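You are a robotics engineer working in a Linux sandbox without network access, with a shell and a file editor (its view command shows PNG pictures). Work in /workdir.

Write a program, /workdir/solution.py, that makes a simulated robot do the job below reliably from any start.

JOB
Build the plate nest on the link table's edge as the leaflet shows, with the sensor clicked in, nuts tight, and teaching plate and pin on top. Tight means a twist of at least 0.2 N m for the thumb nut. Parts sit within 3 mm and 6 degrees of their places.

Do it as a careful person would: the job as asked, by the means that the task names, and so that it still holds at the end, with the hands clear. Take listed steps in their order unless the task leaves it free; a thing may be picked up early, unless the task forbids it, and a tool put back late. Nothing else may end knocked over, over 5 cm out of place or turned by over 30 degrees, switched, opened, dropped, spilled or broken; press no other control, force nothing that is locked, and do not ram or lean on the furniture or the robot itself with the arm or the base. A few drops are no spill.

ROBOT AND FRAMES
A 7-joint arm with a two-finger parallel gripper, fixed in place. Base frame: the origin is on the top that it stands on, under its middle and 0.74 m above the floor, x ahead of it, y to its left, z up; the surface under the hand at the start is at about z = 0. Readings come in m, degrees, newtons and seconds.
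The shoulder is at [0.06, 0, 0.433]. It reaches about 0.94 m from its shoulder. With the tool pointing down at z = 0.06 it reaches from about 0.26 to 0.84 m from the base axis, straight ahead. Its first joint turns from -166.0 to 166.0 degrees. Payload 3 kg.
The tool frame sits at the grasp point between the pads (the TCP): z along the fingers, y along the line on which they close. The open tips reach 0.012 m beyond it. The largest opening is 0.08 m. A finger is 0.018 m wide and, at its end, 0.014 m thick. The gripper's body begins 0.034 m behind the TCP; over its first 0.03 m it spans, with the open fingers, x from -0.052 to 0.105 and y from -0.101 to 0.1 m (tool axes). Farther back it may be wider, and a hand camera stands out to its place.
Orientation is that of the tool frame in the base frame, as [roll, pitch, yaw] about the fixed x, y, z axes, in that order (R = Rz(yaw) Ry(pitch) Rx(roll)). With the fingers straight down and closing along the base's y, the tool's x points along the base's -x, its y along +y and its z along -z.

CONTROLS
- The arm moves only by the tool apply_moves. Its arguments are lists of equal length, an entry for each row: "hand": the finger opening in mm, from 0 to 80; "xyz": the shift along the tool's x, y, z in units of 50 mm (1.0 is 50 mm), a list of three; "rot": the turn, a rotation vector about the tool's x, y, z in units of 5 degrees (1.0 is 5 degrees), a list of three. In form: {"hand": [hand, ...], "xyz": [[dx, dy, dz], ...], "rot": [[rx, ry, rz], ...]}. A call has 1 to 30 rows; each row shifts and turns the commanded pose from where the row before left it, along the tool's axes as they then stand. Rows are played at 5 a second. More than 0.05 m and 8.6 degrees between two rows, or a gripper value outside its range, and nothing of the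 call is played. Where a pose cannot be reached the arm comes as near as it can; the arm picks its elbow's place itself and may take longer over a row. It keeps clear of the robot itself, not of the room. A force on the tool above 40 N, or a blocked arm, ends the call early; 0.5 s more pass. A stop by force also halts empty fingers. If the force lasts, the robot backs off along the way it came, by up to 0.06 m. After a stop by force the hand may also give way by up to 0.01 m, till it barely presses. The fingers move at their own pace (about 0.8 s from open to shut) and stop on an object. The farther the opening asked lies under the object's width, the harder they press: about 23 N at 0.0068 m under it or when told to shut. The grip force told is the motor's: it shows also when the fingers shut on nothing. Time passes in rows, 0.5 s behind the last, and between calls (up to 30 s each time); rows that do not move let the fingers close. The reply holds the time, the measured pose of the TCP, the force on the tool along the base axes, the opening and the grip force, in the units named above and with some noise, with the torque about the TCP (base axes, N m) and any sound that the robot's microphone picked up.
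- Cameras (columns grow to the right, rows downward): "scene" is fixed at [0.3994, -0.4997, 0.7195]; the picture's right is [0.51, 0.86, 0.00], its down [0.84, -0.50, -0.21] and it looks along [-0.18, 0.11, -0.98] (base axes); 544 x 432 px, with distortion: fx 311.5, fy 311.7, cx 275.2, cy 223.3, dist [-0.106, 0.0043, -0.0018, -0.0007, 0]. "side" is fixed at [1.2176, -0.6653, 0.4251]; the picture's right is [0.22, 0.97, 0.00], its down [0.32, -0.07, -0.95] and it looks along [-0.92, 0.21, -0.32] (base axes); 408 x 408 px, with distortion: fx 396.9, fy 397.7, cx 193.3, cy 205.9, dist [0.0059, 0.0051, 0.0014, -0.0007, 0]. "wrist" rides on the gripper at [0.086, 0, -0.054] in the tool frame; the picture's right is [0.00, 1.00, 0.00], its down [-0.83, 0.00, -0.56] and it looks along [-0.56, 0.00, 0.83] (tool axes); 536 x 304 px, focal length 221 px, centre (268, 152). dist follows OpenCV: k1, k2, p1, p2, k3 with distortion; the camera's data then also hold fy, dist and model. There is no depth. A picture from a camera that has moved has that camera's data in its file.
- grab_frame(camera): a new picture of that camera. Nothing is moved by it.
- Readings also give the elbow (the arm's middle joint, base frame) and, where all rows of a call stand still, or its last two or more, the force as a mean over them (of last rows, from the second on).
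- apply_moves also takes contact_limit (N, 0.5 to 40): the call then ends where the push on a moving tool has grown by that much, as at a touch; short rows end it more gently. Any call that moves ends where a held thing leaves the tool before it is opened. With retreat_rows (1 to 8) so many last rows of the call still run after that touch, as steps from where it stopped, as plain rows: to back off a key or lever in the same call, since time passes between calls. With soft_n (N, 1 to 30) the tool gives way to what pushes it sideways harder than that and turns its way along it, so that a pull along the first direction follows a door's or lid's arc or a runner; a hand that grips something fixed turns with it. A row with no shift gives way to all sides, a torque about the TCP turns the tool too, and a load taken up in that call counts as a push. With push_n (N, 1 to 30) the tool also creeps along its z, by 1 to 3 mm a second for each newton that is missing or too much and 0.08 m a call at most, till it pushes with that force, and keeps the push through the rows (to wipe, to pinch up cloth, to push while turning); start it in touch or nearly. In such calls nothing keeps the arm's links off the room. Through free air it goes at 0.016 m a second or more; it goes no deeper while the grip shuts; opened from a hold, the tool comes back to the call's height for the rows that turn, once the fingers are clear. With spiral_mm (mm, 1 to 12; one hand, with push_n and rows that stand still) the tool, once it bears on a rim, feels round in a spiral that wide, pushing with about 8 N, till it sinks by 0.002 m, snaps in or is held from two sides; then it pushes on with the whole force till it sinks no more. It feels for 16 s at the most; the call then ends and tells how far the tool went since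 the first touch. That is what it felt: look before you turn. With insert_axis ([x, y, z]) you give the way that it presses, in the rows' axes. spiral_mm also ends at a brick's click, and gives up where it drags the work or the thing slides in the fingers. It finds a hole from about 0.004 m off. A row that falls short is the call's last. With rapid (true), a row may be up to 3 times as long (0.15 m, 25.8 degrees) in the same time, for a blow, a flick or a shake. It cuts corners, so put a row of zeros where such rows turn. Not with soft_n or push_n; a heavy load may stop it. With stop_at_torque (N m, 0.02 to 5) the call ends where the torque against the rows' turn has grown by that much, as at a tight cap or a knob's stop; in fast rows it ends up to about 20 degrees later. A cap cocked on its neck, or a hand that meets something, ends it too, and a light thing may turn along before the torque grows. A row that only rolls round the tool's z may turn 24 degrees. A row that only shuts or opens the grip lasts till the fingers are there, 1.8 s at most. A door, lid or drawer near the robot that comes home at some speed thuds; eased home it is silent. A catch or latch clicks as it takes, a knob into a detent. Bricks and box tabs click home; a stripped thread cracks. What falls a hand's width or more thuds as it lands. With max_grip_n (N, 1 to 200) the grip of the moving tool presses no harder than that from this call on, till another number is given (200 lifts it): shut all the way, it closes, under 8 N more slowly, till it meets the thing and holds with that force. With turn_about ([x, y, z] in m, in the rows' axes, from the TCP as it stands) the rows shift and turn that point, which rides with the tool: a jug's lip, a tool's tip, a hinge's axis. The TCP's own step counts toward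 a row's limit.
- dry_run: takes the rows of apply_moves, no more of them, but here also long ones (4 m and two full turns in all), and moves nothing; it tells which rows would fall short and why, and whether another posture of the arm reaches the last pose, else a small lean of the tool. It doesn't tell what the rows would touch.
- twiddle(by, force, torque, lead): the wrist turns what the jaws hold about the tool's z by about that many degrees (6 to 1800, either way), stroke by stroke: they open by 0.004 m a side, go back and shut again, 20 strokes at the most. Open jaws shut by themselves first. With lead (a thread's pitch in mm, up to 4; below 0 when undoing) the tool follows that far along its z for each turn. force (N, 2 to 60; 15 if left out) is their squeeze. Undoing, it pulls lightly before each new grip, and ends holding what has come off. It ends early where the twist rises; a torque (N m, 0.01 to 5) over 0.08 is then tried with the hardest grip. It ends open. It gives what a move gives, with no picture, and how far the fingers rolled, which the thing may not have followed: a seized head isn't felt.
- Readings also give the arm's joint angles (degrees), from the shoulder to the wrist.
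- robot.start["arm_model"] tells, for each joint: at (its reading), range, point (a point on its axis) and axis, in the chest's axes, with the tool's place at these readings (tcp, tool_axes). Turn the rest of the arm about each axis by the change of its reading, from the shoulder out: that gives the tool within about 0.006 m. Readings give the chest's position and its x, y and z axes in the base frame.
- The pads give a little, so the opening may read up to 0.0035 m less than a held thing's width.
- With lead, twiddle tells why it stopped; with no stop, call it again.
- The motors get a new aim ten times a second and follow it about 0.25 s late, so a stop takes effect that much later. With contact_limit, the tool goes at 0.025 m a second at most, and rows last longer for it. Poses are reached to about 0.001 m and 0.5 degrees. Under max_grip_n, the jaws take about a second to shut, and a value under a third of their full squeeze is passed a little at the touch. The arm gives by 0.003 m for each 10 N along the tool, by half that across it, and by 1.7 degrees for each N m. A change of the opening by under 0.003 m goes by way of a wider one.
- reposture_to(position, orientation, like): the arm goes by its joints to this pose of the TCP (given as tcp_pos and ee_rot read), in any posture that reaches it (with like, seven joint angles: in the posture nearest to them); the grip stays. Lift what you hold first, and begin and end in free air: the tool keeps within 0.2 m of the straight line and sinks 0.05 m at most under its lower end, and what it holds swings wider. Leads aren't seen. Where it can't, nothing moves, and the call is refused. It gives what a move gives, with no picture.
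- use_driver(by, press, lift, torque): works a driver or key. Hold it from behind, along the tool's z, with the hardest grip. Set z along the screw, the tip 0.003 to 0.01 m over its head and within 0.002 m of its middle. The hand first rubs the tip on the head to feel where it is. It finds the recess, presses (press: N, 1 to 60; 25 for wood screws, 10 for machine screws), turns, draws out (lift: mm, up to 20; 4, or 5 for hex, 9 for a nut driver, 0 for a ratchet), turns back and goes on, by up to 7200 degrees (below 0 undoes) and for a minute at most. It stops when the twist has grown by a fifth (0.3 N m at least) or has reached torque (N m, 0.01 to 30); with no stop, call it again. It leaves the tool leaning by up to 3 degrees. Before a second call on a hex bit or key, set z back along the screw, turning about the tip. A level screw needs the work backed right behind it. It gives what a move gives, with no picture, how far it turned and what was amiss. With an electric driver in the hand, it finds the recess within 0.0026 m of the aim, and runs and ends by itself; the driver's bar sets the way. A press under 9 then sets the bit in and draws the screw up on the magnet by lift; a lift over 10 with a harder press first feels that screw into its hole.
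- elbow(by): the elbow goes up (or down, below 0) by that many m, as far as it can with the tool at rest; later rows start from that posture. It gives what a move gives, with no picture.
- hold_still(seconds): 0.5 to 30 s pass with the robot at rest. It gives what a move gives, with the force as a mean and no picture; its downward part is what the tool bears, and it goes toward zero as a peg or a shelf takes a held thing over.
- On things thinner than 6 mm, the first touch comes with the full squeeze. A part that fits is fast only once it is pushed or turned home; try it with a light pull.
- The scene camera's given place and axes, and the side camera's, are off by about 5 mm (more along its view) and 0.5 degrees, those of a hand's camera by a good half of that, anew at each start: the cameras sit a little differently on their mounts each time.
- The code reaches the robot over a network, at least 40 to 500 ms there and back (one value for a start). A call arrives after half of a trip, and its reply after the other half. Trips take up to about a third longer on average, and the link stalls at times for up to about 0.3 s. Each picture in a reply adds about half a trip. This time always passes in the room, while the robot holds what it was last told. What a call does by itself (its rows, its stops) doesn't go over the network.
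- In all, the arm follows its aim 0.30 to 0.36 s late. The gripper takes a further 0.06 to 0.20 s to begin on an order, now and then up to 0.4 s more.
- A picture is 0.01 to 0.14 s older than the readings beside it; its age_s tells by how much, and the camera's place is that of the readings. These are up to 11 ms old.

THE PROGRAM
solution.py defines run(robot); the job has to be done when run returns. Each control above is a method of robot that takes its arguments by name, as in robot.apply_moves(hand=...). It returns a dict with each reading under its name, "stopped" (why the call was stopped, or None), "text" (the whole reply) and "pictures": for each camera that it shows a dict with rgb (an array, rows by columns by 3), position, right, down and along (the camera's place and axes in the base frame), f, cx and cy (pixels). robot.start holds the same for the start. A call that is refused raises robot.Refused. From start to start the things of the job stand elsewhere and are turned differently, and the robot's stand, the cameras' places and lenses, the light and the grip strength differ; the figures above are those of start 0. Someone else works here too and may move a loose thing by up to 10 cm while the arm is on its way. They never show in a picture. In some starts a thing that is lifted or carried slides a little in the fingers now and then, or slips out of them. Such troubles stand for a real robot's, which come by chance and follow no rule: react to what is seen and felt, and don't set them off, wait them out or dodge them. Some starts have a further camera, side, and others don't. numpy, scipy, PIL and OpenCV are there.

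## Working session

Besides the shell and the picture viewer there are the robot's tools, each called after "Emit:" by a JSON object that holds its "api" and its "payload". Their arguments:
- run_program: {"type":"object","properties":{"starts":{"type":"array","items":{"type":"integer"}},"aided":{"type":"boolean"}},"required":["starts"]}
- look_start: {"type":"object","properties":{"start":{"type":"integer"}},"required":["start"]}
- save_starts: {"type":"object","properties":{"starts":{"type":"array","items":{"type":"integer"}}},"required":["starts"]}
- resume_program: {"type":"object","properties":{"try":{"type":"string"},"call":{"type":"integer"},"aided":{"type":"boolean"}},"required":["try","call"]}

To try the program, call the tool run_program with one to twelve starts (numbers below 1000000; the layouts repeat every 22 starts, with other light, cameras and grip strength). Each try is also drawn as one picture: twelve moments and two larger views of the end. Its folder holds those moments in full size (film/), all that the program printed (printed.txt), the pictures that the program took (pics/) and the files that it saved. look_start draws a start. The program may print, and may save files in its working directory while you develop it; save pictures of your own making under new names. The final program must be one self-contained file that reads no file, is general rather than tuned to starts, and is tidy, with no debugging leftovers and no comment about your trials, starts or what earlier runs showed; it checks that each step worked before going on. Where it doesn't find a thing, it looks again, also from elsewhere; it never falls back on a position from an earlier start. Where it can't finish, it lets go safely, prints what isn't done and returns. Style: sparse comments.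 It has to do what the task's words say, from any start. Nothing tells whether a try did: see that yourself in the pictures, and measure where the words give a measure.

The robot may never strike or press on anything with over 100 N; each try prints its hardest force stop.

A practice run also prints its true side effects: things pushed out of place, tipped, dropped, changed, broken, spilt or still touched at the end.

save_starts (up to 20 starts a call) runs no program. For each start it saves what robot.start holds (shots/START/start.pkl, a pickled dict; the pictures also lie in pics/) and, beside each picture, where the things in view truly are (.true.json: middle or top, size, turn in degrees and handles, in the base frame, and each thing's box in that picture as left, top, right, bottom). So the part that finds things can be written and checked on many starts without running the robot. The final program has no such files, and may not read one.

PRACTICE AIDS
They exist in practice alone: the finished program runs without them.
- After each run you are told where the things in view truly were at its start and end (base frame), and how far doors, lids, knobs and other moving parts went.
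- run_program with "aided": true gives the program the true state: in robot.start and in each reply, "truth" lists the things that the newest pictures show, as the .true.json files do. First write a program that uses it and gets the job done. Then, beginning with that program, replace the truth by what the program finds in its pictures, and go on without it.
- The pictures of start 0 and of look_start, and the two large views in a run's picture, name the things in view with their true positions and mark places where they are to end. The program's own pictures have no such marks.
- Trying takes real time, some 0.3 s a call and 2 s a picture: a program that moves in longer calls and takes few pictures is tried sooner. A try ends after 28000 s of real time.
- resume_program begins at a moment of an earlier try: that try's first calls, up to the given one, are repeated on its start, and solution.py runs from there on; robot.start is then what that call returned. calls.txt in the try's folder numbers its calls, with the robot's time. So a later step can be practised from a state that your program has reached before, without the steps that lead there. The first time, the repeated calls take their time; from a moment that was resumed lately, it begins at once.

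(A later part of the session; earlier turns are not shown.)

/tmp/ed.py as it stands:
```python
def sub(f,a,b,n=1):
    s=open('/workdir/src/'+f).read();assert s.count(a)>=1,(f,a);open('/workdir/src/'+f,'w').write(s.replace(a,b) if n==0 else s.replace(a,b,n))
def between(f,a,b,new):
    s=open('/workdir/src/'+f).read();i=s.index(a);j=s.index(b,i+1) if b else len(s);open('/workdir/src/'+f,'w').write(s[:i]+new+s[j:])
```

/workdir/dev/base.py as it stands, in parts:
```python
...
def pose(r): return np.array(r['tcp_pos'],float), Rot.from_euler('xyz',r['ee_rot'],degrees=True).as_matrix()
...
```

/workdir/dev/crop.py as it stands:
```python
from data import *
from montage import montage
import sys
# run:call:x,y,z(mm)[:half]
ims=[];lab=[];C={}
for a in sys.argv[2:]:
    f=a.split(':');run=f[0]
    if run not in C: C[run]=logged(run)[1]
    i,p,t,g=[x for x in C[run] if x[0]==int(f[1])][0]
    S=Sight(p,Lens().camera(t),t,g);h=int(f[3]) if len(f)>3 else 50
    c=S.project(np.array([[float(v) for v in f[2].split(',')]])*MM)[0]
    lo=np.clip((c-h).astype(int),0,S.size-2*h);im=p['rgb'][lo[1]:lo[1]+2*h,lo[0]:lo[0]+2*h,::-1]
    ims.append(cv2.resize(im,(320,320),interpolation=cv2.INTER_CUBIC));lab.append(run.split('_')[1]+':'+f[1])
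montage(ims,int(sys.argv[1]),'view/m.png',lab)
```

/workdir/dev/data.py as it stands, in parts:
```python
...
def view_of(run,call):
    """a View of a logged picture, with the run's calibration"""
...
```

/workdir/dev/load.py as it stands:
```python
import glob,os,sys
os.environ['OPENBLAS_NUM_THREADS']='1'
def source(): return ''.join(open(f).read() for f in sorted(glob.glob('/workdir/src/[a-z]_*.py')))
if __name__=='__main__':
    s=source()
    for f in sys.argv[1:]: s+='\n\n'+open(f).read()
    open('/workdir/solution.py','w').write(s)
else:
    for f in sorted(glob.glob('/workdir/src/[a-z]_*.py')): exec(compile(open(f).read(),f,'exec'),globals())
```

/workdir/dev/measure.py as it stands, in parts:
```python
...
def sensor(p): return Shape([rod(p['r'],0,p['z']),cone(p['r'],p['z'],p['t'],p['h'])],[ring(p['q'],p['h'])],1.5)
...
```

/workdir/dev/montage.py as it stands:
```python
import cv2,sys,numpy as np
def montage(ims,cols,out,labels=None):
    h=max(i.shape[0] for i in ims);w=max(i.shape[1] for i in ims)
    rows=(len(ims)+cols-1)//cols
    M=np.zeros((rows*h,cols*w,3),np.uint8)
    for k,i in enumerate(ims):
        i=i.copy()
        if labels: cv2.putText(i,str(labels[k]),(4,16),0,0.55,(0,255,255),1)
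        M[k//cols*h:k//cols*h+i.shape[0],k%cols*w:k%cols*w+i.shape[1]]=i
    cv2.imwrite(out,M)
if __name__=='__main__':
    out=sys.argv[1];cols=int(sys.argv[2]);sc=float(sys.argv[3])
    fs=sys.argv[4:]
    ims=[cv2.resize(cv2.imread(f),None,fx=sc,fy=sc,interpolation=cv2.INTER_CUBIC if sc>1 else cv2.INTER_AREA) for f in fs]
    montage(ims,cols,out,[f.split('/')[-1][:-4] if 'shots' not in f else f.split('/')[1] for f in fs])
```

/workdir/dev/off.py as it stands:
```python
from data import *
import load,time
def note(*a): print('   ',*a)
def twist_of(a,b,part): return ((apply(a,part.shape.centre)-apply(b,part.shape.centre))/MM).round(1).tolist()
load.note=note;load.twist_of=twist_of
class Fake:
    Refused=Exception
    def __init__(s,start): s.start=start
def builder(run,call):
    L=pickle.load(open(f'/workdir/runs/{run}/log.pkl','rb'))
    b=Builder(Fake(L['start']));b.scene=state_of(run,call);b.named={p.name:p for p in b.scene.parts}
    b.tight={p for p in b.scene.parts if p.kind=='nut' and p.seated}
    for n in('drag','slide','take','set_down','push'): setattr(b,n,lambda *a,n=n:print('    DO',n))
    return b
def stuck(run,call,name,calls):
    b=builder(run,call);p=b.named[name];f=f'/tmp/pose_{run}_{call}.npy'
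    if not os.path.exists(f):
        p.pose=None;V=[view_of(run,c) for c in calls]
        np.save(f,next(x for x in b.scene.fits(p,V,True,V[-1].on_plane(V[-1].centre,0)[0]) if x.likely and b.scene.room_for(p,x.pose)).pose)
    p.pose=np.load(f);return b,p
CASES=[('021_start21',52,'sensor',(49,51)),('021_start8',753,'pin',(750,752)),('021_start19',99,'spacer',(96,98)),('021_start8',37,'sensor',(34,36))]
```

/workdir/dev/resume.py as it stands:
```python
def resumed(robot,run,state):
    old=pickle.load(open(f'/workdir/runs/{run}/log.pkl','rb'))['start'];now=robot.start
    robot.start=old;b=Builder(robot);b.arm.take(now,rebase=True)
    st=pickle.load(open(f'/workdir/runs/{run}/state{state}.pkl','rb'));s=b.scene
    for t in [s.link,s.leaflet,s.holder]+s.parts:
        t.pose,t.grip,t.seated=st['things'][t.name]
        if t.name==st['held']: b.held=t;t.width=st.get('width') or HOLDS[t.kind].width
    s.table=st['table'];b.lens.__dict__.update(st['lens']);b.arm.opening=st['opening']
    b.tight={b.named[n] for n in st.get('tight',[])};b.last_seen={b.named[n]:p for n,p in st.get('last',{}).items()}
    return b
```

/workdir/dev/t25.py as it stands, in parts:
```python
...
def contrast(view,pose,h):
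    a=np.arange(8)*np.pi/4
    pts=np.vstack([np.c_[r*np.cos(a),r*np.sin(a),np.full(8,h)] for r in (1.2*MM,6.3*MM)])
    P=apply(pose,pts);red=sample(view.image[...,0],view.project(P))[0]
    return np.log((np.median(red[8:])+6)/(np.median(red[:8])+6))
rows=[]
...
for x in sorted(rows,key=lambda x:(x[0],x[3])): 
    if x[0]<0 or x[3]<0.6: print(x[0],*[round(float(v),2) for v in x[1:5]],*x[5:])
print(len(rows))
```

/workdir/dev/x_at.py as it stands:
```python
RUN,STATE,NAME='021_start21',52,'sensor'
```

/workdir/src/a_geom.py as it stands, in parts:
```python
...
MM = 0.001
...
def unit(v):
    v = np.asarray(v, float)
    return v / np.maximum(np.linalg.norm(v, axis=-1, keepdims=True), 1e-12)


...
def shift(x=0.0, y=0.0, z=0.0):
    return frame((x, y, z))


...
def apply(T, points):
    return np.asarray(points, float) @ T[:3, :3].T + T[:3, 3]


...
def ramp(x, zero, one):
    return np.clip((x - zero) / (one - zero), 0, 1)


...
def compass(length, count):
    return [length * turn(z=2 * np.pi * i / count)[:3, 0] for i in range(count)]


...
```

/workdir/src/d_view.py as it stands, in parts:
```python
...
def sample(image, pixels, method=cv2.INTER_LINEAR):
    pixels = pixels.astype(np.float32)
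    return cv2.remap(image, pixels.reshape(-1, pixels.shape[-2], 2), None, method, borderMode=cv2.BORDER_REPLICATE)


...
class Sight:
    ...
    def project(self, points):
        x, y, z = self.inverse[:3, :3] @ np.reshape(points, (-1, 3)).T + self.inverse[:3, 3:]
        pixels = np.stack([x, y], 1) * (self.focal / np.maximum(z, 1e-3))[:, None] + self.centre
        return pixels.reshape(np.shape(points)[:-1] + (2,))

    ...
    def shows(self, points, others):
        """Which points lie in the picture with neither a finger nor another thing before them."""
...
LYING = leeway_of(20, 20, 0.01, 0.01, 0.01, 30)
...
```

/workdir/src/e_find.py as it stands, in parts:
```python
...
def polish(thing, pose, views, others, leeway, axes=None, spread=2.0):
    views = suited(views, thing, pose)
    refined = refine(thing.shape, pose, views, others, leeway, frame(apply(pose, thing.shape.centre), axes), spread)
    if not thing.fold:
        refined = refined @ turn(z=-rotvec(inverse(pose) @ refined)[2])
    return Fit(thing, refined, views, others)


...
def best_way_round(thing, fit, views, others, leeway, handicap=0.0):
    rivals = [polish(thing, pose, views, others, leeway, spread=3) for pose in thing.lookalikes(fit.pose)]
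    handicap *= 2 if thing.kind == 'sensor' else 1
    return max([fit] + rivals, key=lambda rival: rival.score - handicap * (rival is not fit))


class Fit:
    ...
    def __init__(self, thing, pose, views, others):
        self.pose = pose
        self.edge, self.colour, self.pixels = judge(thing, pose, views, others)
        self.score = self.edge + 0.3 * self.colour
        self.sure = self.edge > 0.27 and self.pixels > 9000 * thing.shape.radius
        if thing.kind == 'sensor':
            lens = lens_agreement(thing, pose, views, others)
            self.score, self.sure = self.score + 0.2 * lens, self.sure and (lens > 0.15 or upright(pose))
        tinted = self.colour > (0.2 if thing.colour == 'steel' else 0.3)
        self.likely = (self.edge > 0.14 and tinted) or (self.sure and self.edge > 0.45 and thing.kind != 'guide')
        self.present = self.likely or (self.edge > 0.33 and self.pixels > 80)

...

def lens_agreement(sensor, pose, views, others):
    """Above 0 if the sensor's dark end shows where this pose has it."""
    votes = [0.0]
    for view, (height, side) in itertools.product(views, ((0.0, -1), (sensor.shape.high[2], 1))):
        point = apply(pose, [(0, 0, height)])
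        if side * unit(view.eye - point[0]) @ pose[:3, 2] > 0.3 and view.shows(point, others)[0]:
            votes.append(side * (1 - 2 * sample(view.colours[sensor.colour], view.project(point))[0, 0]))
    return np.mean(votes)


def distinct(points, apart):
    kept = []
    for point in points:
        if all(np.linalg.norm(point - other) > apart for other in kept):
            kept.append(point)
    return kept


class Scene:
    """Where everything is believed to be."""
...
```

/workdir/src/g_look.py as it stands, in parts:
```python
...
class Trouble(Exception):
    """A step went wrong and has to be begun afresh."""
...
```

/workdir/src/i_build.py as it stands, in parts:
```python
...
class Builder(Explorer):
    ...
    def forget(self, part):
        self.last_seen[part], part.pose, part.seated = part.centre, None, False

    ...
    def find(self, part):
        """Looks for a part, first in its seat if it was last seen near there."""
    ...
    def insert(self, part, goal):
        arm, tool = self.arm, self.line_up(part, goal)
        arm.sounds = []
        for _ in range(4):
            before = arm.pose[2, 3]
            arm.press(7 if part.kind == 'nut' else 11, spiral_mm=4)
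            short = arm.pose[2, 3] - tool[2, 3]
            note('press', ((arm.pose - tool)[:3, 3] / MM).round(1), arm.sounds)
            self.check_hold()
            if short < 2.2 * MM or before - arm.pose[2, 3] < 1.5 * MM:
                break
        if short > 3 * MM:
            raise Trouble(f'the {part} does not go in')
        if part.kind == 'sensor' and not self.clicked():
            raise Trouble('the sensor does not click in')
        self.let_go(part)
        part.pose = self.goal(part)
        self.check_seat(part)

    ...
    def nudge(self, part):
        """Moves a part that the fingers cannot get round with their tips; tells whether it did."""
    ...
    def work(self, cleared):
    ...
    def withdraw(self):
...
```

```bash
cd /workdir; cat > /tmp/e4.py <<'E'
exec(open('/tmp/ed.py').read())
sub('e_find.py',"""    handicap *= 2 if thing.kind == 'sensor' else 1
""","")
between('e_find.py','def lens_agreement','def distinct','''def lens_agreement(sensor, pose, views, others):
    """Above 0 if the end with the lens, darker in the middle than at the rim, shows where this pose has it."""
    votes = [0.0]
    for view, (height, side) in itertools.product(views, ((0.0, -1), (sensor.shape.high[2], 1))):
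        end = apply(pose, [(0, 0, height)])
        ray = view.eye - end[0]
        if side * unit(ray) @ pose[:3, 2] > 0.24 and np.linalg.norm(ray) < 0.33 and view.shows(end, others)[0]:
            middle, rim = (np.median(sample(view.image[..., 0], view.project(end + np.array(compass(r * MM, 8)) @ pose[:3, :3].T)))
                           for r in (1.2, 6.3))
            votes.append(side * (2 * ramp(np.log((rim + 6) / (middle + 6)), 0.15, 0.4) - 1))
    return np.mean(votes)


''')
sub('e_find.py',"self.score + 0.2 * lens","self.score + 0.25 * lens")
sub('i_build.py',"""        if short > 3 * MM:
            raise Trouble(f'the {part} does not go in')""","""        if short > 3 * MM and not (part.kind == 'sensor' and 'snap' in arm.sounds[-1:]):
            raise Trouble(f'the {part} does not go in')""")
E
python3 /tmp/e4.py; grep -n "def compass" -A4 src/a_geom.py; cat src/c_arm.py; cat dev/t22.py
```

```text
93:def compass(length, count):
94-    return [length * turn(z=2 * np.pi * i / count)[:3, 0] for i in range(count)]
95-
96-
97-def grid(*axes):


# ---------------------------------------------------------------- the arm

CAMERA = shift(0.086, 0, -0.0535) @ turn(y=-34.18 * DEG) @ turn(z=90 * DEG)


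def tool_pose(position, yaw, pitch=0.0):
    """Fingers down, the camera towards yaw; a positive pitch lifts the camera."""
    return shift(*position) @ turn(z=yaw) @ turn(x=np.pi) @ turn(y=pitch)


def lean(tool):
    return np.degrees(np.arccos(np.clip(-tool[2, 2], -1, 1)))


def reading_pose(reading):
    return frame(reading['tcp_pos'], Rotation.from_euler('xyz', reading['ee_rot'], degrees=True).as_matrix())


class Kinematics:
    def __init__(self, start):
        model = start['arm_model']
        chest = frame(start['chest position'], np.array(start['chest axes']).T)
        self.rest = np.radians(model['at'])
        self.low = np.radians(np.maximum(np.array(model['range'])[:, 0] + 4, [-360, -360, -360, 33, -360, -360, -360]))
        self.spare = np.radians([4, 4, 4, 1.5, 4, 4, 4])
        self.high = np.radians(model['range'])[:, 1] - self.spare
        self.points, self.axes = apply(chest, model['point']), unit(np.array(model['axis']) @ chest[:3, :3].T)
        self.tool = chest @ frame(model['tcp'], np.array(model['tool_axes']).T)
        self.shoulder = self.points[0]

    def forward(self, q):
        """The tool's pose, and a point on each joint's axis with that axis."""
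        R, t, points, axes = np.eye(3), np.zeros(3), np.zeros((7, 3)), np.zeros((7, 3))
        for i in range(7):
            points[i], axes[i] = R @ self.points[i] + t, R @ self.axes[i]
            R = R @ cv2.Rodrigues(self.axes[i] * (q[i] - self.rest[i]))[0]
            t = points[i] - R @ self.points[i]
        return frame(t, R) @ self.tool, points, axes

    def solve(self, pose, seed, slack=0.0):
        """Joint angles near the seed that reach the pose with the elbow up, or None."""
        limits = self.low - slack, self.high + np.minimum(slack, self.spare)
        q, weight, last = np.clip(seed, *limits), np.array([1, 1, 0.15, 1, 1, 1, 1]), np.inf
        for step in range(40):
            tool, points, axes = self.forward(q)
            error = np.r_[pose[:3, 3] - tool[:3, 3], 0.3 * cv2.Rodrigues(pose[:3, :3] @ tool[:3, :3].T)[0][:, 0]]
            size = np.linalg.norm(error)
            if size < 0.4 * MM:
                return q
            if step > 5 and size > 0.97 * last:
                return None
            last = size
            arms = tool[:3, 3] - points
            linear = axes[:, [1, 2, 0]] * arms[:, [2, 0, 1]] - axes[:, [2, 0, 1]] * arms[:, [1, 2, 0]]
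            J = np.r_[linear.T, 0.3 * axes.T] * weight
            change = weight * (J.T @ np.linalg.solve(J @ J.T + 1e-4 * np.eye(6), error))
            q = np.clip(q + change * min(1, 0.5 / np.abs(change).max()), *limits)
        return None

    def reach(self, pose, flip=0):
        """Near the base the wrist can also be turned over, to either side."""
        wrist = pose[:3, 3] - 0.207 * pose[:3, 2] - self.shoulder
        if np.linalg.norm(wrist) > (0.42 if flip else 0.81):
            return None
        azimuth = np.arctan2(wrist[1], wrist[0])
        roll = azimuth - np.arctan2(-pose[0, 1], pose[1, 1]) - 2.1 * flip
        roll = (roll + 225 * DEG) % (2 * np.pi) - 225 * DEG
        far = np.clip((np.hypot(wrist[0], wrist[1]) - 0.2) / 0.55, 0, 1)
        if flip:
            return self.solve(pose, np.array([azimuth + 0.45 * flip, 0.7, -0.26 * flip, 2.6, 2.5 * flip, 0.3, roll]))
        return self.solve(pose, np.array([azimuth, 1.1 * far, 0, 2.8 - 1.7 * far, 0, 0.2 + 0.7 * far, roll]))

    def links(self, q):
        """Spheres round the wrist and the forearm."""
        _, points, axes = self.forward(q)
        wrist, elbow = points[5], points[3]
        centres = [wrist + 0.06 * axes[5], wrist - 0.06 * axes[5], (wrist + points[6]) / 2,
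                   0.75 * wrist + 0.25 * elbow, 0.5 * wrist + 0.5 * elbow, 0.25 * wrist + 0.75 * elbow, elbow]
        return np.array(centres), np.array([0.068, 0.068, 0.065, 0.095, 0.085, 0.08, 0.09])


class Arm:
    """Plays poses as rows and keeps track of the pose that is commanded."""

    def __init__(self, robot):
        self.robot = robot
        self.model = Kinematics(robot.start)
        self.opening, self.sounds = 80.0, []
        self.take(robot.start, rebase=True)

    def take(self, reading, rebase=False):
        self.reading = reading
        self.pose = reading_pose(reading)
        self.joints = np.radians(reading['joint angles'])
        self.gap = reading['finger_gap'] / MM
        self.sounds += re.findall('[a-z]+', str(reading.get('heard', '')))
        if rebase or reading['stopped']:
            self.aim = self.pose
        return reading

    def play(self, poses, opening=None, step=45 * MM, swing=8.3 * DEG, **options):
        """Moves through the poses; False if the arm was stopped on the way."""
        self.opening = self.opening if opening is None else float(np.clip(opening, 0, 80))
        path = [self.aim]
        for pose in poses:
            start = path[-1]
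            count = int(np.ceil(max(distance(start, pose) / step, angle_between(start, pose) / swing, 0.5) - 1e-6))
            path += [blend(start, pose, (i + 1) / count) for i in range(count)]
        for first in range(0, len(path) - 1, 30):
            part = path[first:first + 31]
            rows = [inverse(a) @ b for a, b in zip(part, part[1:])]
            reading = self.robot.apply_moves(
                hand=[self.opening] * len(rows), xyz=[np.round(r[:3, 3] / (50 * MM), 7).tolist() for r in rows],
                rot=[np.round(rotvec(r) / (5 * DEG), 7).tolist() for r in rows], **options)
            self.aim = part[-1]
            if self.take(reading)['stopped']:
                return False
        return True

    def grip(self, opening, **options):
        return self.play([self.aim], opening, **options)

    def roll(self, angle, sink, swing, **options):
        count = int(abs(angle) / swing) + 1
        return self.play([self.aim @ twist(np.array([0, 0, sink, 0, 0, angle]) * (i + 1) / count) for i in range(count)],
                         swing=swing, **options)

    def press(self, force, slide=np.zeros(3), **options):
        """Presses straight down, and then slides along."""
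        to_tool, count = self.aim[:3, :3].T, int(np.ceil(np.linalg.norm(slide) / (4 * MM)))
        rows = [[0.0] * 3] * 4 + [(to_tool @ slide / max(count, 1) / (50 * MM)).tolist()] * count
        self.take(self.robot.apply_moves(hand=[self.opening] * len(rows), xyz=rows, rot=[[0.0] * 3] * len(rows),
                                         push_n=force, insert_axis=(to_tool @ -UP).tolist(), **options), rebase=True)

    def reposture(self, pose, joints):
        angles = Rotation.from_matrix(pose[:3, :3]).as_euler('xyz', degrees=True)
        self.take(self.robot.reposture_to(position=pose[:3, 3].tolist(), orientation=angles.tolist(),
                                          like=np.degrees(joints).tolist()))
        if not self.reading['stopped']:
            self.aim = pose
from data import *
import sys,collections
M=collections.defaultdict(list)
for f in sorted(glob.glob('runs/019_*/notes.txt')+glob.glob('runs/018_*/notes.txt')):
    run=f.split('/')[1]
    for l in open(f):
        m=re.match(r'\[(\d+)\] at (.*?) e(-?[\d.]+) c[\d.]+ px\d+ at \[(.*?)\] up(\S+)',l)
        if not m or m[2] not in sys.argv[1:]: continue
        c=int(m[1]);s=state_of(run,c);p=[t for t in s.parts if t.name==m[2]][0];pos=np.array(m[4].split(),float)*MM
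        if p.pose is None or np.linalg.norm(p.pose[:3,3]-pos)>0.006: continue
        if not p.lookalikes(p.pose): continue
        V=[view_of(run,c-2),view_of(run,c)] if c-2 in (view_of(run,c) and __import__('data')._LOG[run][0]) else [view_of(run,c)]
        o=[t for t in s.known(p) if t not in s.parts or t.seated]
        fit=polish(p,frame(pos,p.pose[:3,:3]),V,o,leeway_of(2,2,.6,.01,.01,3))
        r=max((polish(p,q,V,o,LYING,spread=3) for q in p.lookalikes(fit.pose)),key=lambda f:f.score)
        M[p.kind,upright(p.pose)].append(round(r.score-fit.score,2))
        if r.score-fit.score>-0.05: print(run,c,p,fit,r)
for k in M: print(k,sorted(M[k])[-8:],len(M[k]))
```

```bash
cd /workdir; cat > dev/x_push.py <<'E'
def run(robot):
    b=resumed(robot,RUN,STATE);p=b.named[NAME]
    undone=b.undone
    b.undone=lambda:[] if p.seated else undone()
    p.pose=p.pose if p.pose is not None else shift(.4,.36,0);b.forget(p);b.find(p)
    for _ in range(3):
        try:
            if b.nudge(p): break
        except Replan: pass
    try: b.work(True)
    except Hopeless as e: print('Stop',e)
    b.withdraw()
E
python3 dev/load.py dev/x_at.py dev/resume.py dev/x_push.py dev/rec.py; time python3 dev/t22.py sensor
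```

```text
018_start23 35 sensor e0.57 c0.85 px460 at [607.4 646.6  -0.3] up1.00 e0.55 c0.79 px334 at [607.4 646.6  34.4] up-1.00
('sensor', np.True_) [np.float64(-0.36), np.float64(-0.36), np.float64(-0.35), np.float64(-0.35), np.float64(-0.33), np.float64(-0.33), np.float64(-0.32), np.float64(-0.05)] 23
real	0m57.348s
user	1m1.472s
sys	0m1.994s
```

Emit:
{"api": "resume_program", "payload": {"try": "021_start21", "call": 52}}

```text
start 21: the program ran to its end; ended at 300 s after 59 calls; force stops 0; side effects: none; picture: runs/023_start21/film.png
truly, at the start (base frame, m): height spacer middle [0.658, 0.442, 0.009], turned -67.0 degrees; nest deck middle [0.811, 0.239, 0.005], turned -163.0 degrees; corner guide middle [0.56, 0.351, 0.022], turned 163.0 degrees; corner guide middle [0.24, 0.289, 0.022], turned 100.0 degrees; corner guide middle [0.534, 0.443, 0.022], turned -154.0 degrees; corner guide middle [0.311, 0.509, 0.022], turned -40.0 degrees; teaching plate middle [0.43, 0.458, 0.015], turned -72.0 degrees; teaching pin middle [0.088, 0.394, 0.025], turned -169.0 degrees; plate sensor middle [0.215, 0.485, 0.018], turned -113.0 degrees; thumb nut middle [0.304, 0.289, 0.009], turned -71.0 degrees; thumb nut middle [0.054, 0.343, 0.009], turned 23.0 degrees; parts holder middle [0.25, 0.38, 0.01], turned 180.0 degrees
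truly, at the end (base frame, m): height spacer middle [0.658, 0.442, 0.009], turned -67.0 degrees; nest deck middle [0.811, 0.239, 0.005], turned -163.0 degrees; corner guide middle [-0.019, 0.48, 0.022], turned 0.0 degrees; corner guide middle [0.24, 0.289, 0.022], turned 100.0 degrees; corner guide middle [0.534, 0.443, 0.022], turned -154.0 degrees; corner guide middle [0.311, 0.509, 0.022], turned -40.0 degrees; teaching plate middle [0.43, 0.458, 0.015], turned -73.0 degrees; teaching pin middle [0.088, 0.394, 0.025], turned -169.0 degrees; plate sensor middle [0.55, 0.3, 0.063], turned 97.0 degrees; thumb nut middle [0.304, 0.289, 0.009], turned -71.0 degrees; thumb nut middle [0.054, 0.343, 0.009], turned 23.0 degrees; leaflet middle [0.575, -0.021, 0.133], turned 179.0 degrees; parts holder middle [0.25, 0.38, 0.01], turned 180.0 degrees
cpu 47 real 147 calls 59
```

```bash
cd /workdir; cut -c1-200 runs/023_start21/notes.txt; grep mount runs/018_start23/notes.txt | cut -c1-50; python3 dev/crop.py 2 018_start23:33:607,646,30:30 018_start23:35:607,646,30:40
```

```text
[2] sensor e0.52 c0.96 px124 at [393.2 357.7   7.8] up0.00
[4] sensor e0.53 c0.98 px266 at [419.7 380.7   7.8] up-0.00
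[4] NUDGE sensor None (0, array([-0.025,  0.   ,  0.   ]))
[7] hover sensor e0.44 c0.99 px471 at [419.7 380.8   7.8] up0.00 3 [ 0.1  0.1 -0. ]
[10] pushed [-24.3  -0.1  -0.2] [-25.   0.   0.]
[14] sensor e0.60 c0.96 px127 at [397.4 379.6   7.8] up-0.00
[16] sensor e0.55 c0.98 px256 at [380.7 349.2   7.8] up0.00
[18] sensor e0.57 c0.99 px447 at [398.2 379.7   7.8] up-0.00
[20] sensor e0.61 c0.99 px594 at [398.3 379.7   7.8] up0.00
[20] PLAN sensor inf None
[20] OUT sensor 3.9 (False, (0, 0, 0), 0.0) None
[23] hover sensor e0.63 c0.98 px494 at [398.1 379.7   7.8] up0.00 3 [-0.1 -0.1 -0. ]
[25] at sensor e0.59 c0.96 px799 at [398.1 379.7   7.6] up0.00 [-0.   0.  -0.2] arm [ 0.2 -0.3  0.4]
[26] gap 15.0 34.1
[31] grip  e0.35 [0.4, 0.0, -0.0, 0.0, 0.7, 0.1] e0.22 [-0.4, -0.2, 1.2, 0.0, -1.1, 0.6] e0.39 [-7.0, 0.1, 4.7, 0.0, -4.3, -0.0]
[33] STOP apply_moves stopped in row 8: the force on the tool changed by as much as was asked; the commanded pose now lies on the row's line, as far along as the 
[33] down [ 0.4 -0.2 -0. ]
[38] PLAN sensor 6.3 ((-34, 0, 0), 0.0)
[41] hover sensor e0.61 c0.96 px308 at [187.3 487.    7.8] up0.00 2 [-0.3 -0.7  0. ]
[43] at sensor e0.60 c0.93 px512 at [187.3 487.    7.9] up0.00 [0.  0.  0.1] arm [-0.1  0.5  0.4]
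[44] gap 14.7 33.0
[50] grip  e0.60 [-0.1, 0.2, -0.2, 0.1, 0.1, 0.1] e0.56 [-1.1, 0.2, 0.6, 0.1, 0.1, 0.1] e0.62 [0.5, 0.1, 0.9, 0.1, 4.3, 0.2]
[50] base link table e0.78 c0.78 px967 at [550.5 299.6  -0.8] up1.00 [ 0.2 -0.3 -0.8]
[52] STOP apply_moves stopped in row 4: it sank and bears again, or is held from two sides; the commanded pose is now the measured one
[52] press [-0.  -0.3  1.8] ['snap']
[55] seat sensor e0.46 c0.77 px153 at [550.2 299.7  44.9] up1.00 [-0.1 -0.2  0.1] 0.4 proud e0.32 [-0.1 -0.3  3.3]
[58] seat sensor e0.54 c0.84 px285 at [550.2 299.7  45.4] up1.00 [-0.1 -0.2  0.5] 0.6 proud e0.51 [-0.1 -0.3  1.8]
[16] mount [ 0.12 -3.14  1.12] [ 0.22 -0.26 -0.18]
[145] STOP apply_moves stopped in row 4: the torqu
[148] STOP apply_moves stopped in row 3: the torqu
[219] STOP apply_moves stopped in row 4: the torqu
[222] STOP apply_moves stopped in row 2: the torqu
```

View /workdir/view/m.png

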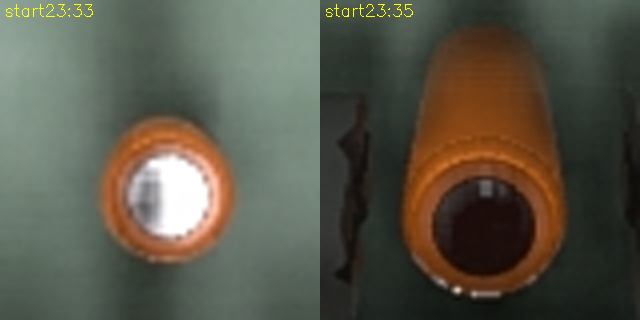

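```bash
cd /workdir; cat > /tmp/e5.py <<'E'
exec(open('/tmp/ed.py').read())
between('e_find.py','def lens_agreement','def distinct','''def lens_agreement(sensor, pose, views, others):
    """Above 0 if the end with the lens, whose middle is unlike its rim, shows where this pose has it."""
    votes = [0.0]
    for view, (height, side) in itertools.product(views, ((0.0, -1), (sensor.shape.high[2], 1))):
        end = apply(pose, [(0, 0, height)])
        ray = view.eye - end[0]
        if side * unit(ray) @ pose[:3, 2] > 0.24 and np.linalg.norm(ray) < 0.33 and view.shows(end, others)[0]:
            rings = [view.project(end + np.array(compass(radius * MM, 8)) @ pose[:3, :3].T) for radius in (1.2, 6.3)]
            middle, rim = (np.median(sample(view.image, pixels)[0, :, :2], 0) + 6 for pixels in rings)
            votes.append(side * (2 * ramp(np.abs(np.log(rim / middle)).max(), 0.17, 0.42) - 1))
    return np.mean(votes)


''')
E
python3 /tmp/e5.py
sed -i 's/red=sample(view.image\[...,0\],view.project(P))\[0\]/red=sample(view.image,view.project(P))[0,:,:2]/; s/return np.log((np.median(red\[8:\])+6)\/(np.median(red\[:8\])+6))/return np.abs(np.log((np.median(red[8:],0)+6)\/(np.median(red[:8],0)+6))).max()/; s/if x\[0\]<0 or x\[3\]<0.6:/if x[0]<0 or (x[3]<0.6 and x[2]<0.33):/' dev/t25.py; python3 dev/t25.py; grep mount runs/021_start21/notes.txt | head -1 >> runs/023_start21/notes.txt;  python3 dev/crop.py 2 023_start21:55:550,300,70:30 023_start21:58:550,300,70:40
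```

```text
-1 0.8 0.14 0.06 1.0 021_start3 85
-1 0.99 0.1 0.06 1.0 022_start21 61
-1 0.8 0.14 0.07 1.0 021_start3 130
-1 0.87 0.15 0.08 1.0 022_start21 111
-1 0.99 0.1 0.08 1.0 022_start21 113
-1 0.5 0.09 0.09 1.0 021_start3 87
-1 0.87 0.15 0.1 1.0 022_start21 59
-1 0.28 0.17 0.12 1.0 022_start21 134
-1 0.73 0.26 0.13 1.0 021_start3 77
-1 0.49 0.09 0.13 1.0 021_start3 132
-1 0.28 0.17 0.15 1.0 022_start21 82
1 0.5 0.1 0.45 0.0 019_start44 48
1 0.47 0.1 0.46 0.0 018_start22 51
1 0.45 0.1 0.54 0.0 018_start24 30
1 0.51 0.1 0.57 0.0 019_start30 25
1 0.49 0.1 0.59 0.0 019_start38 38
119
```

View /workdir/view/m.png

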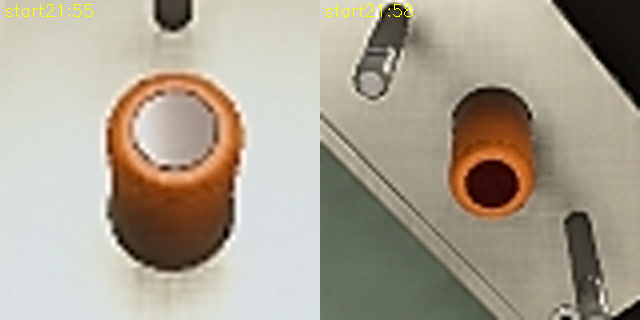

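```bash
cd /workdir; sed -i 's/\[0,:,:2\]/[0]/; s/np.median(red\[8:\],0)+6/np.median(red[8:],0)+(6,6,30)/; s/np.median(red\[:8\],0)+6/np.median(red[:8],0)+(6,6,30)/' dev/t25.py; sed -i "s/^for c in (130,132).*/&\nfor c in (55,58): add('023_start21',c,shift(.5502,.2997,.045))/" dev/t25.py; python3 dev/t25.py; python3 -c "
import pickle
print([x for x in pickle.load(open('/tmp/lens.pkl','rb')) if x[5].startswith('023')])"
```

```text
-1 0.8 0.14 0.06 1.0 021_start3 85
-1 0.99 0.1 0.06 1.0 022_start21 61
-1 0.87 0.15 0.08 1.0 022_start21 111
-1 0.99 0.1 0.08 1.0 022_start21 113
-1 0.8 0.14 0.08 1.0 021_start3 130
-1 0.5 0.09 0.09 1.0 021_start3 87
-1 0.87 0.15 0.1 1.0 022_start21 59
-1 0.49 0.09 0.13 1.0 021_start3 132
-1 0.28 0.17 0.19 1.0 022_start21 134
-1 0.28 0.17 0.26 1.0 022_start21 82
-1 0.73 0.26 0.3 1.0 021_start3 77
1 0.5 0.1 0.45 0.0 019_start44 48
1 0.47 0.1 0.46 0.0 018_start22 51
1 0.45 0.1 0.54 0.0 018_start24 30
1 0.51 0.1 0.57 0.0 019_start30 25
1 0.49 0.1 0.59 0.0 019_start38 38
121
[(1, np.float64(0.9297074380201281), np.float64(0.13477375216867335), np.float64(0.6652459333341789), np.float32(0.0), '023_start21', 55), (1, np.float64(0.905714029612302), np.float64(0.16278079399148335), np.float64(1.8431478175610114), np.float32(0.0), '023_start21', 58)]
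```

```bash
cd /workdir; cat > /tmp/e5.py <<'E'
exec(open('/tmp/ed.py').read())
between('e_find.py','def lens_agreement','def distinct','''def lens_agreement(sensor, pose, views, others):
    """Above 0 if the lens, darker than its rim or else glaring, shows at the end where this pose has it."""
    votes = [0.0]
    for view, (height, side) in itertools.product(views, ((0.0, -1), (sensor.shape.high[2], 1))):
        end = apply(pose, [(0, 0, height)])
        ray = view.eye - end[0]
        if side * unit(ray) @ pose[:3, 2] > 0.24 and np.linalg.norm(ray) < 0.33 and view.shows(end, others)[0]:
            rings = [view.project(end + np.array(compass(radius * MM, 8)) @ pose[:3, :3].T) for radius in (1.2, 6.3)]
            middle, rim = (np.log(np.median(sample(view.image, pixels)[0], 0) + (6, 6, 30)) for pixels in rings)
            votes.append(side * (2 * ramp(max(rim[0] - middle[0], middle[2] - rim[2]), 0.15, 0.4) - 1))
    return np.mean(votes)


''')
E
python3 /tmp/e5.py; python3 - <<'E'
import sys;sys.path.insert(0,'dev')
from off import *
s=Scene().parts[0]
for run,c,p in (('023_start21',55,shift(.5502,.2997,.045)),('018_start23',33,shift(.6074,.6466,0)),('018_start23',35,shift(.6074,.6466,0)),('021_start3',77,shift(.4255,.5165,0)),('021_start3',85,shift(.4255,.5165,0)),('021_start3',145,shift(.2997,.4508,.045))):
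    V=[view_of(run,c)];f=polish(s,p,V,[],LYING);print(run,c,lens_agreement(s,f.pose,V,[]))
E
python3 dev/load.py dev/rec.py; cp -r src bak/src_024
```

```text
023_start21 55 0.5
018_start23 33 0.5
018_start23 35 0.5
021_start3 77 -0.5
021_start3 85 -0.5
021_start3 145 -0.5
```

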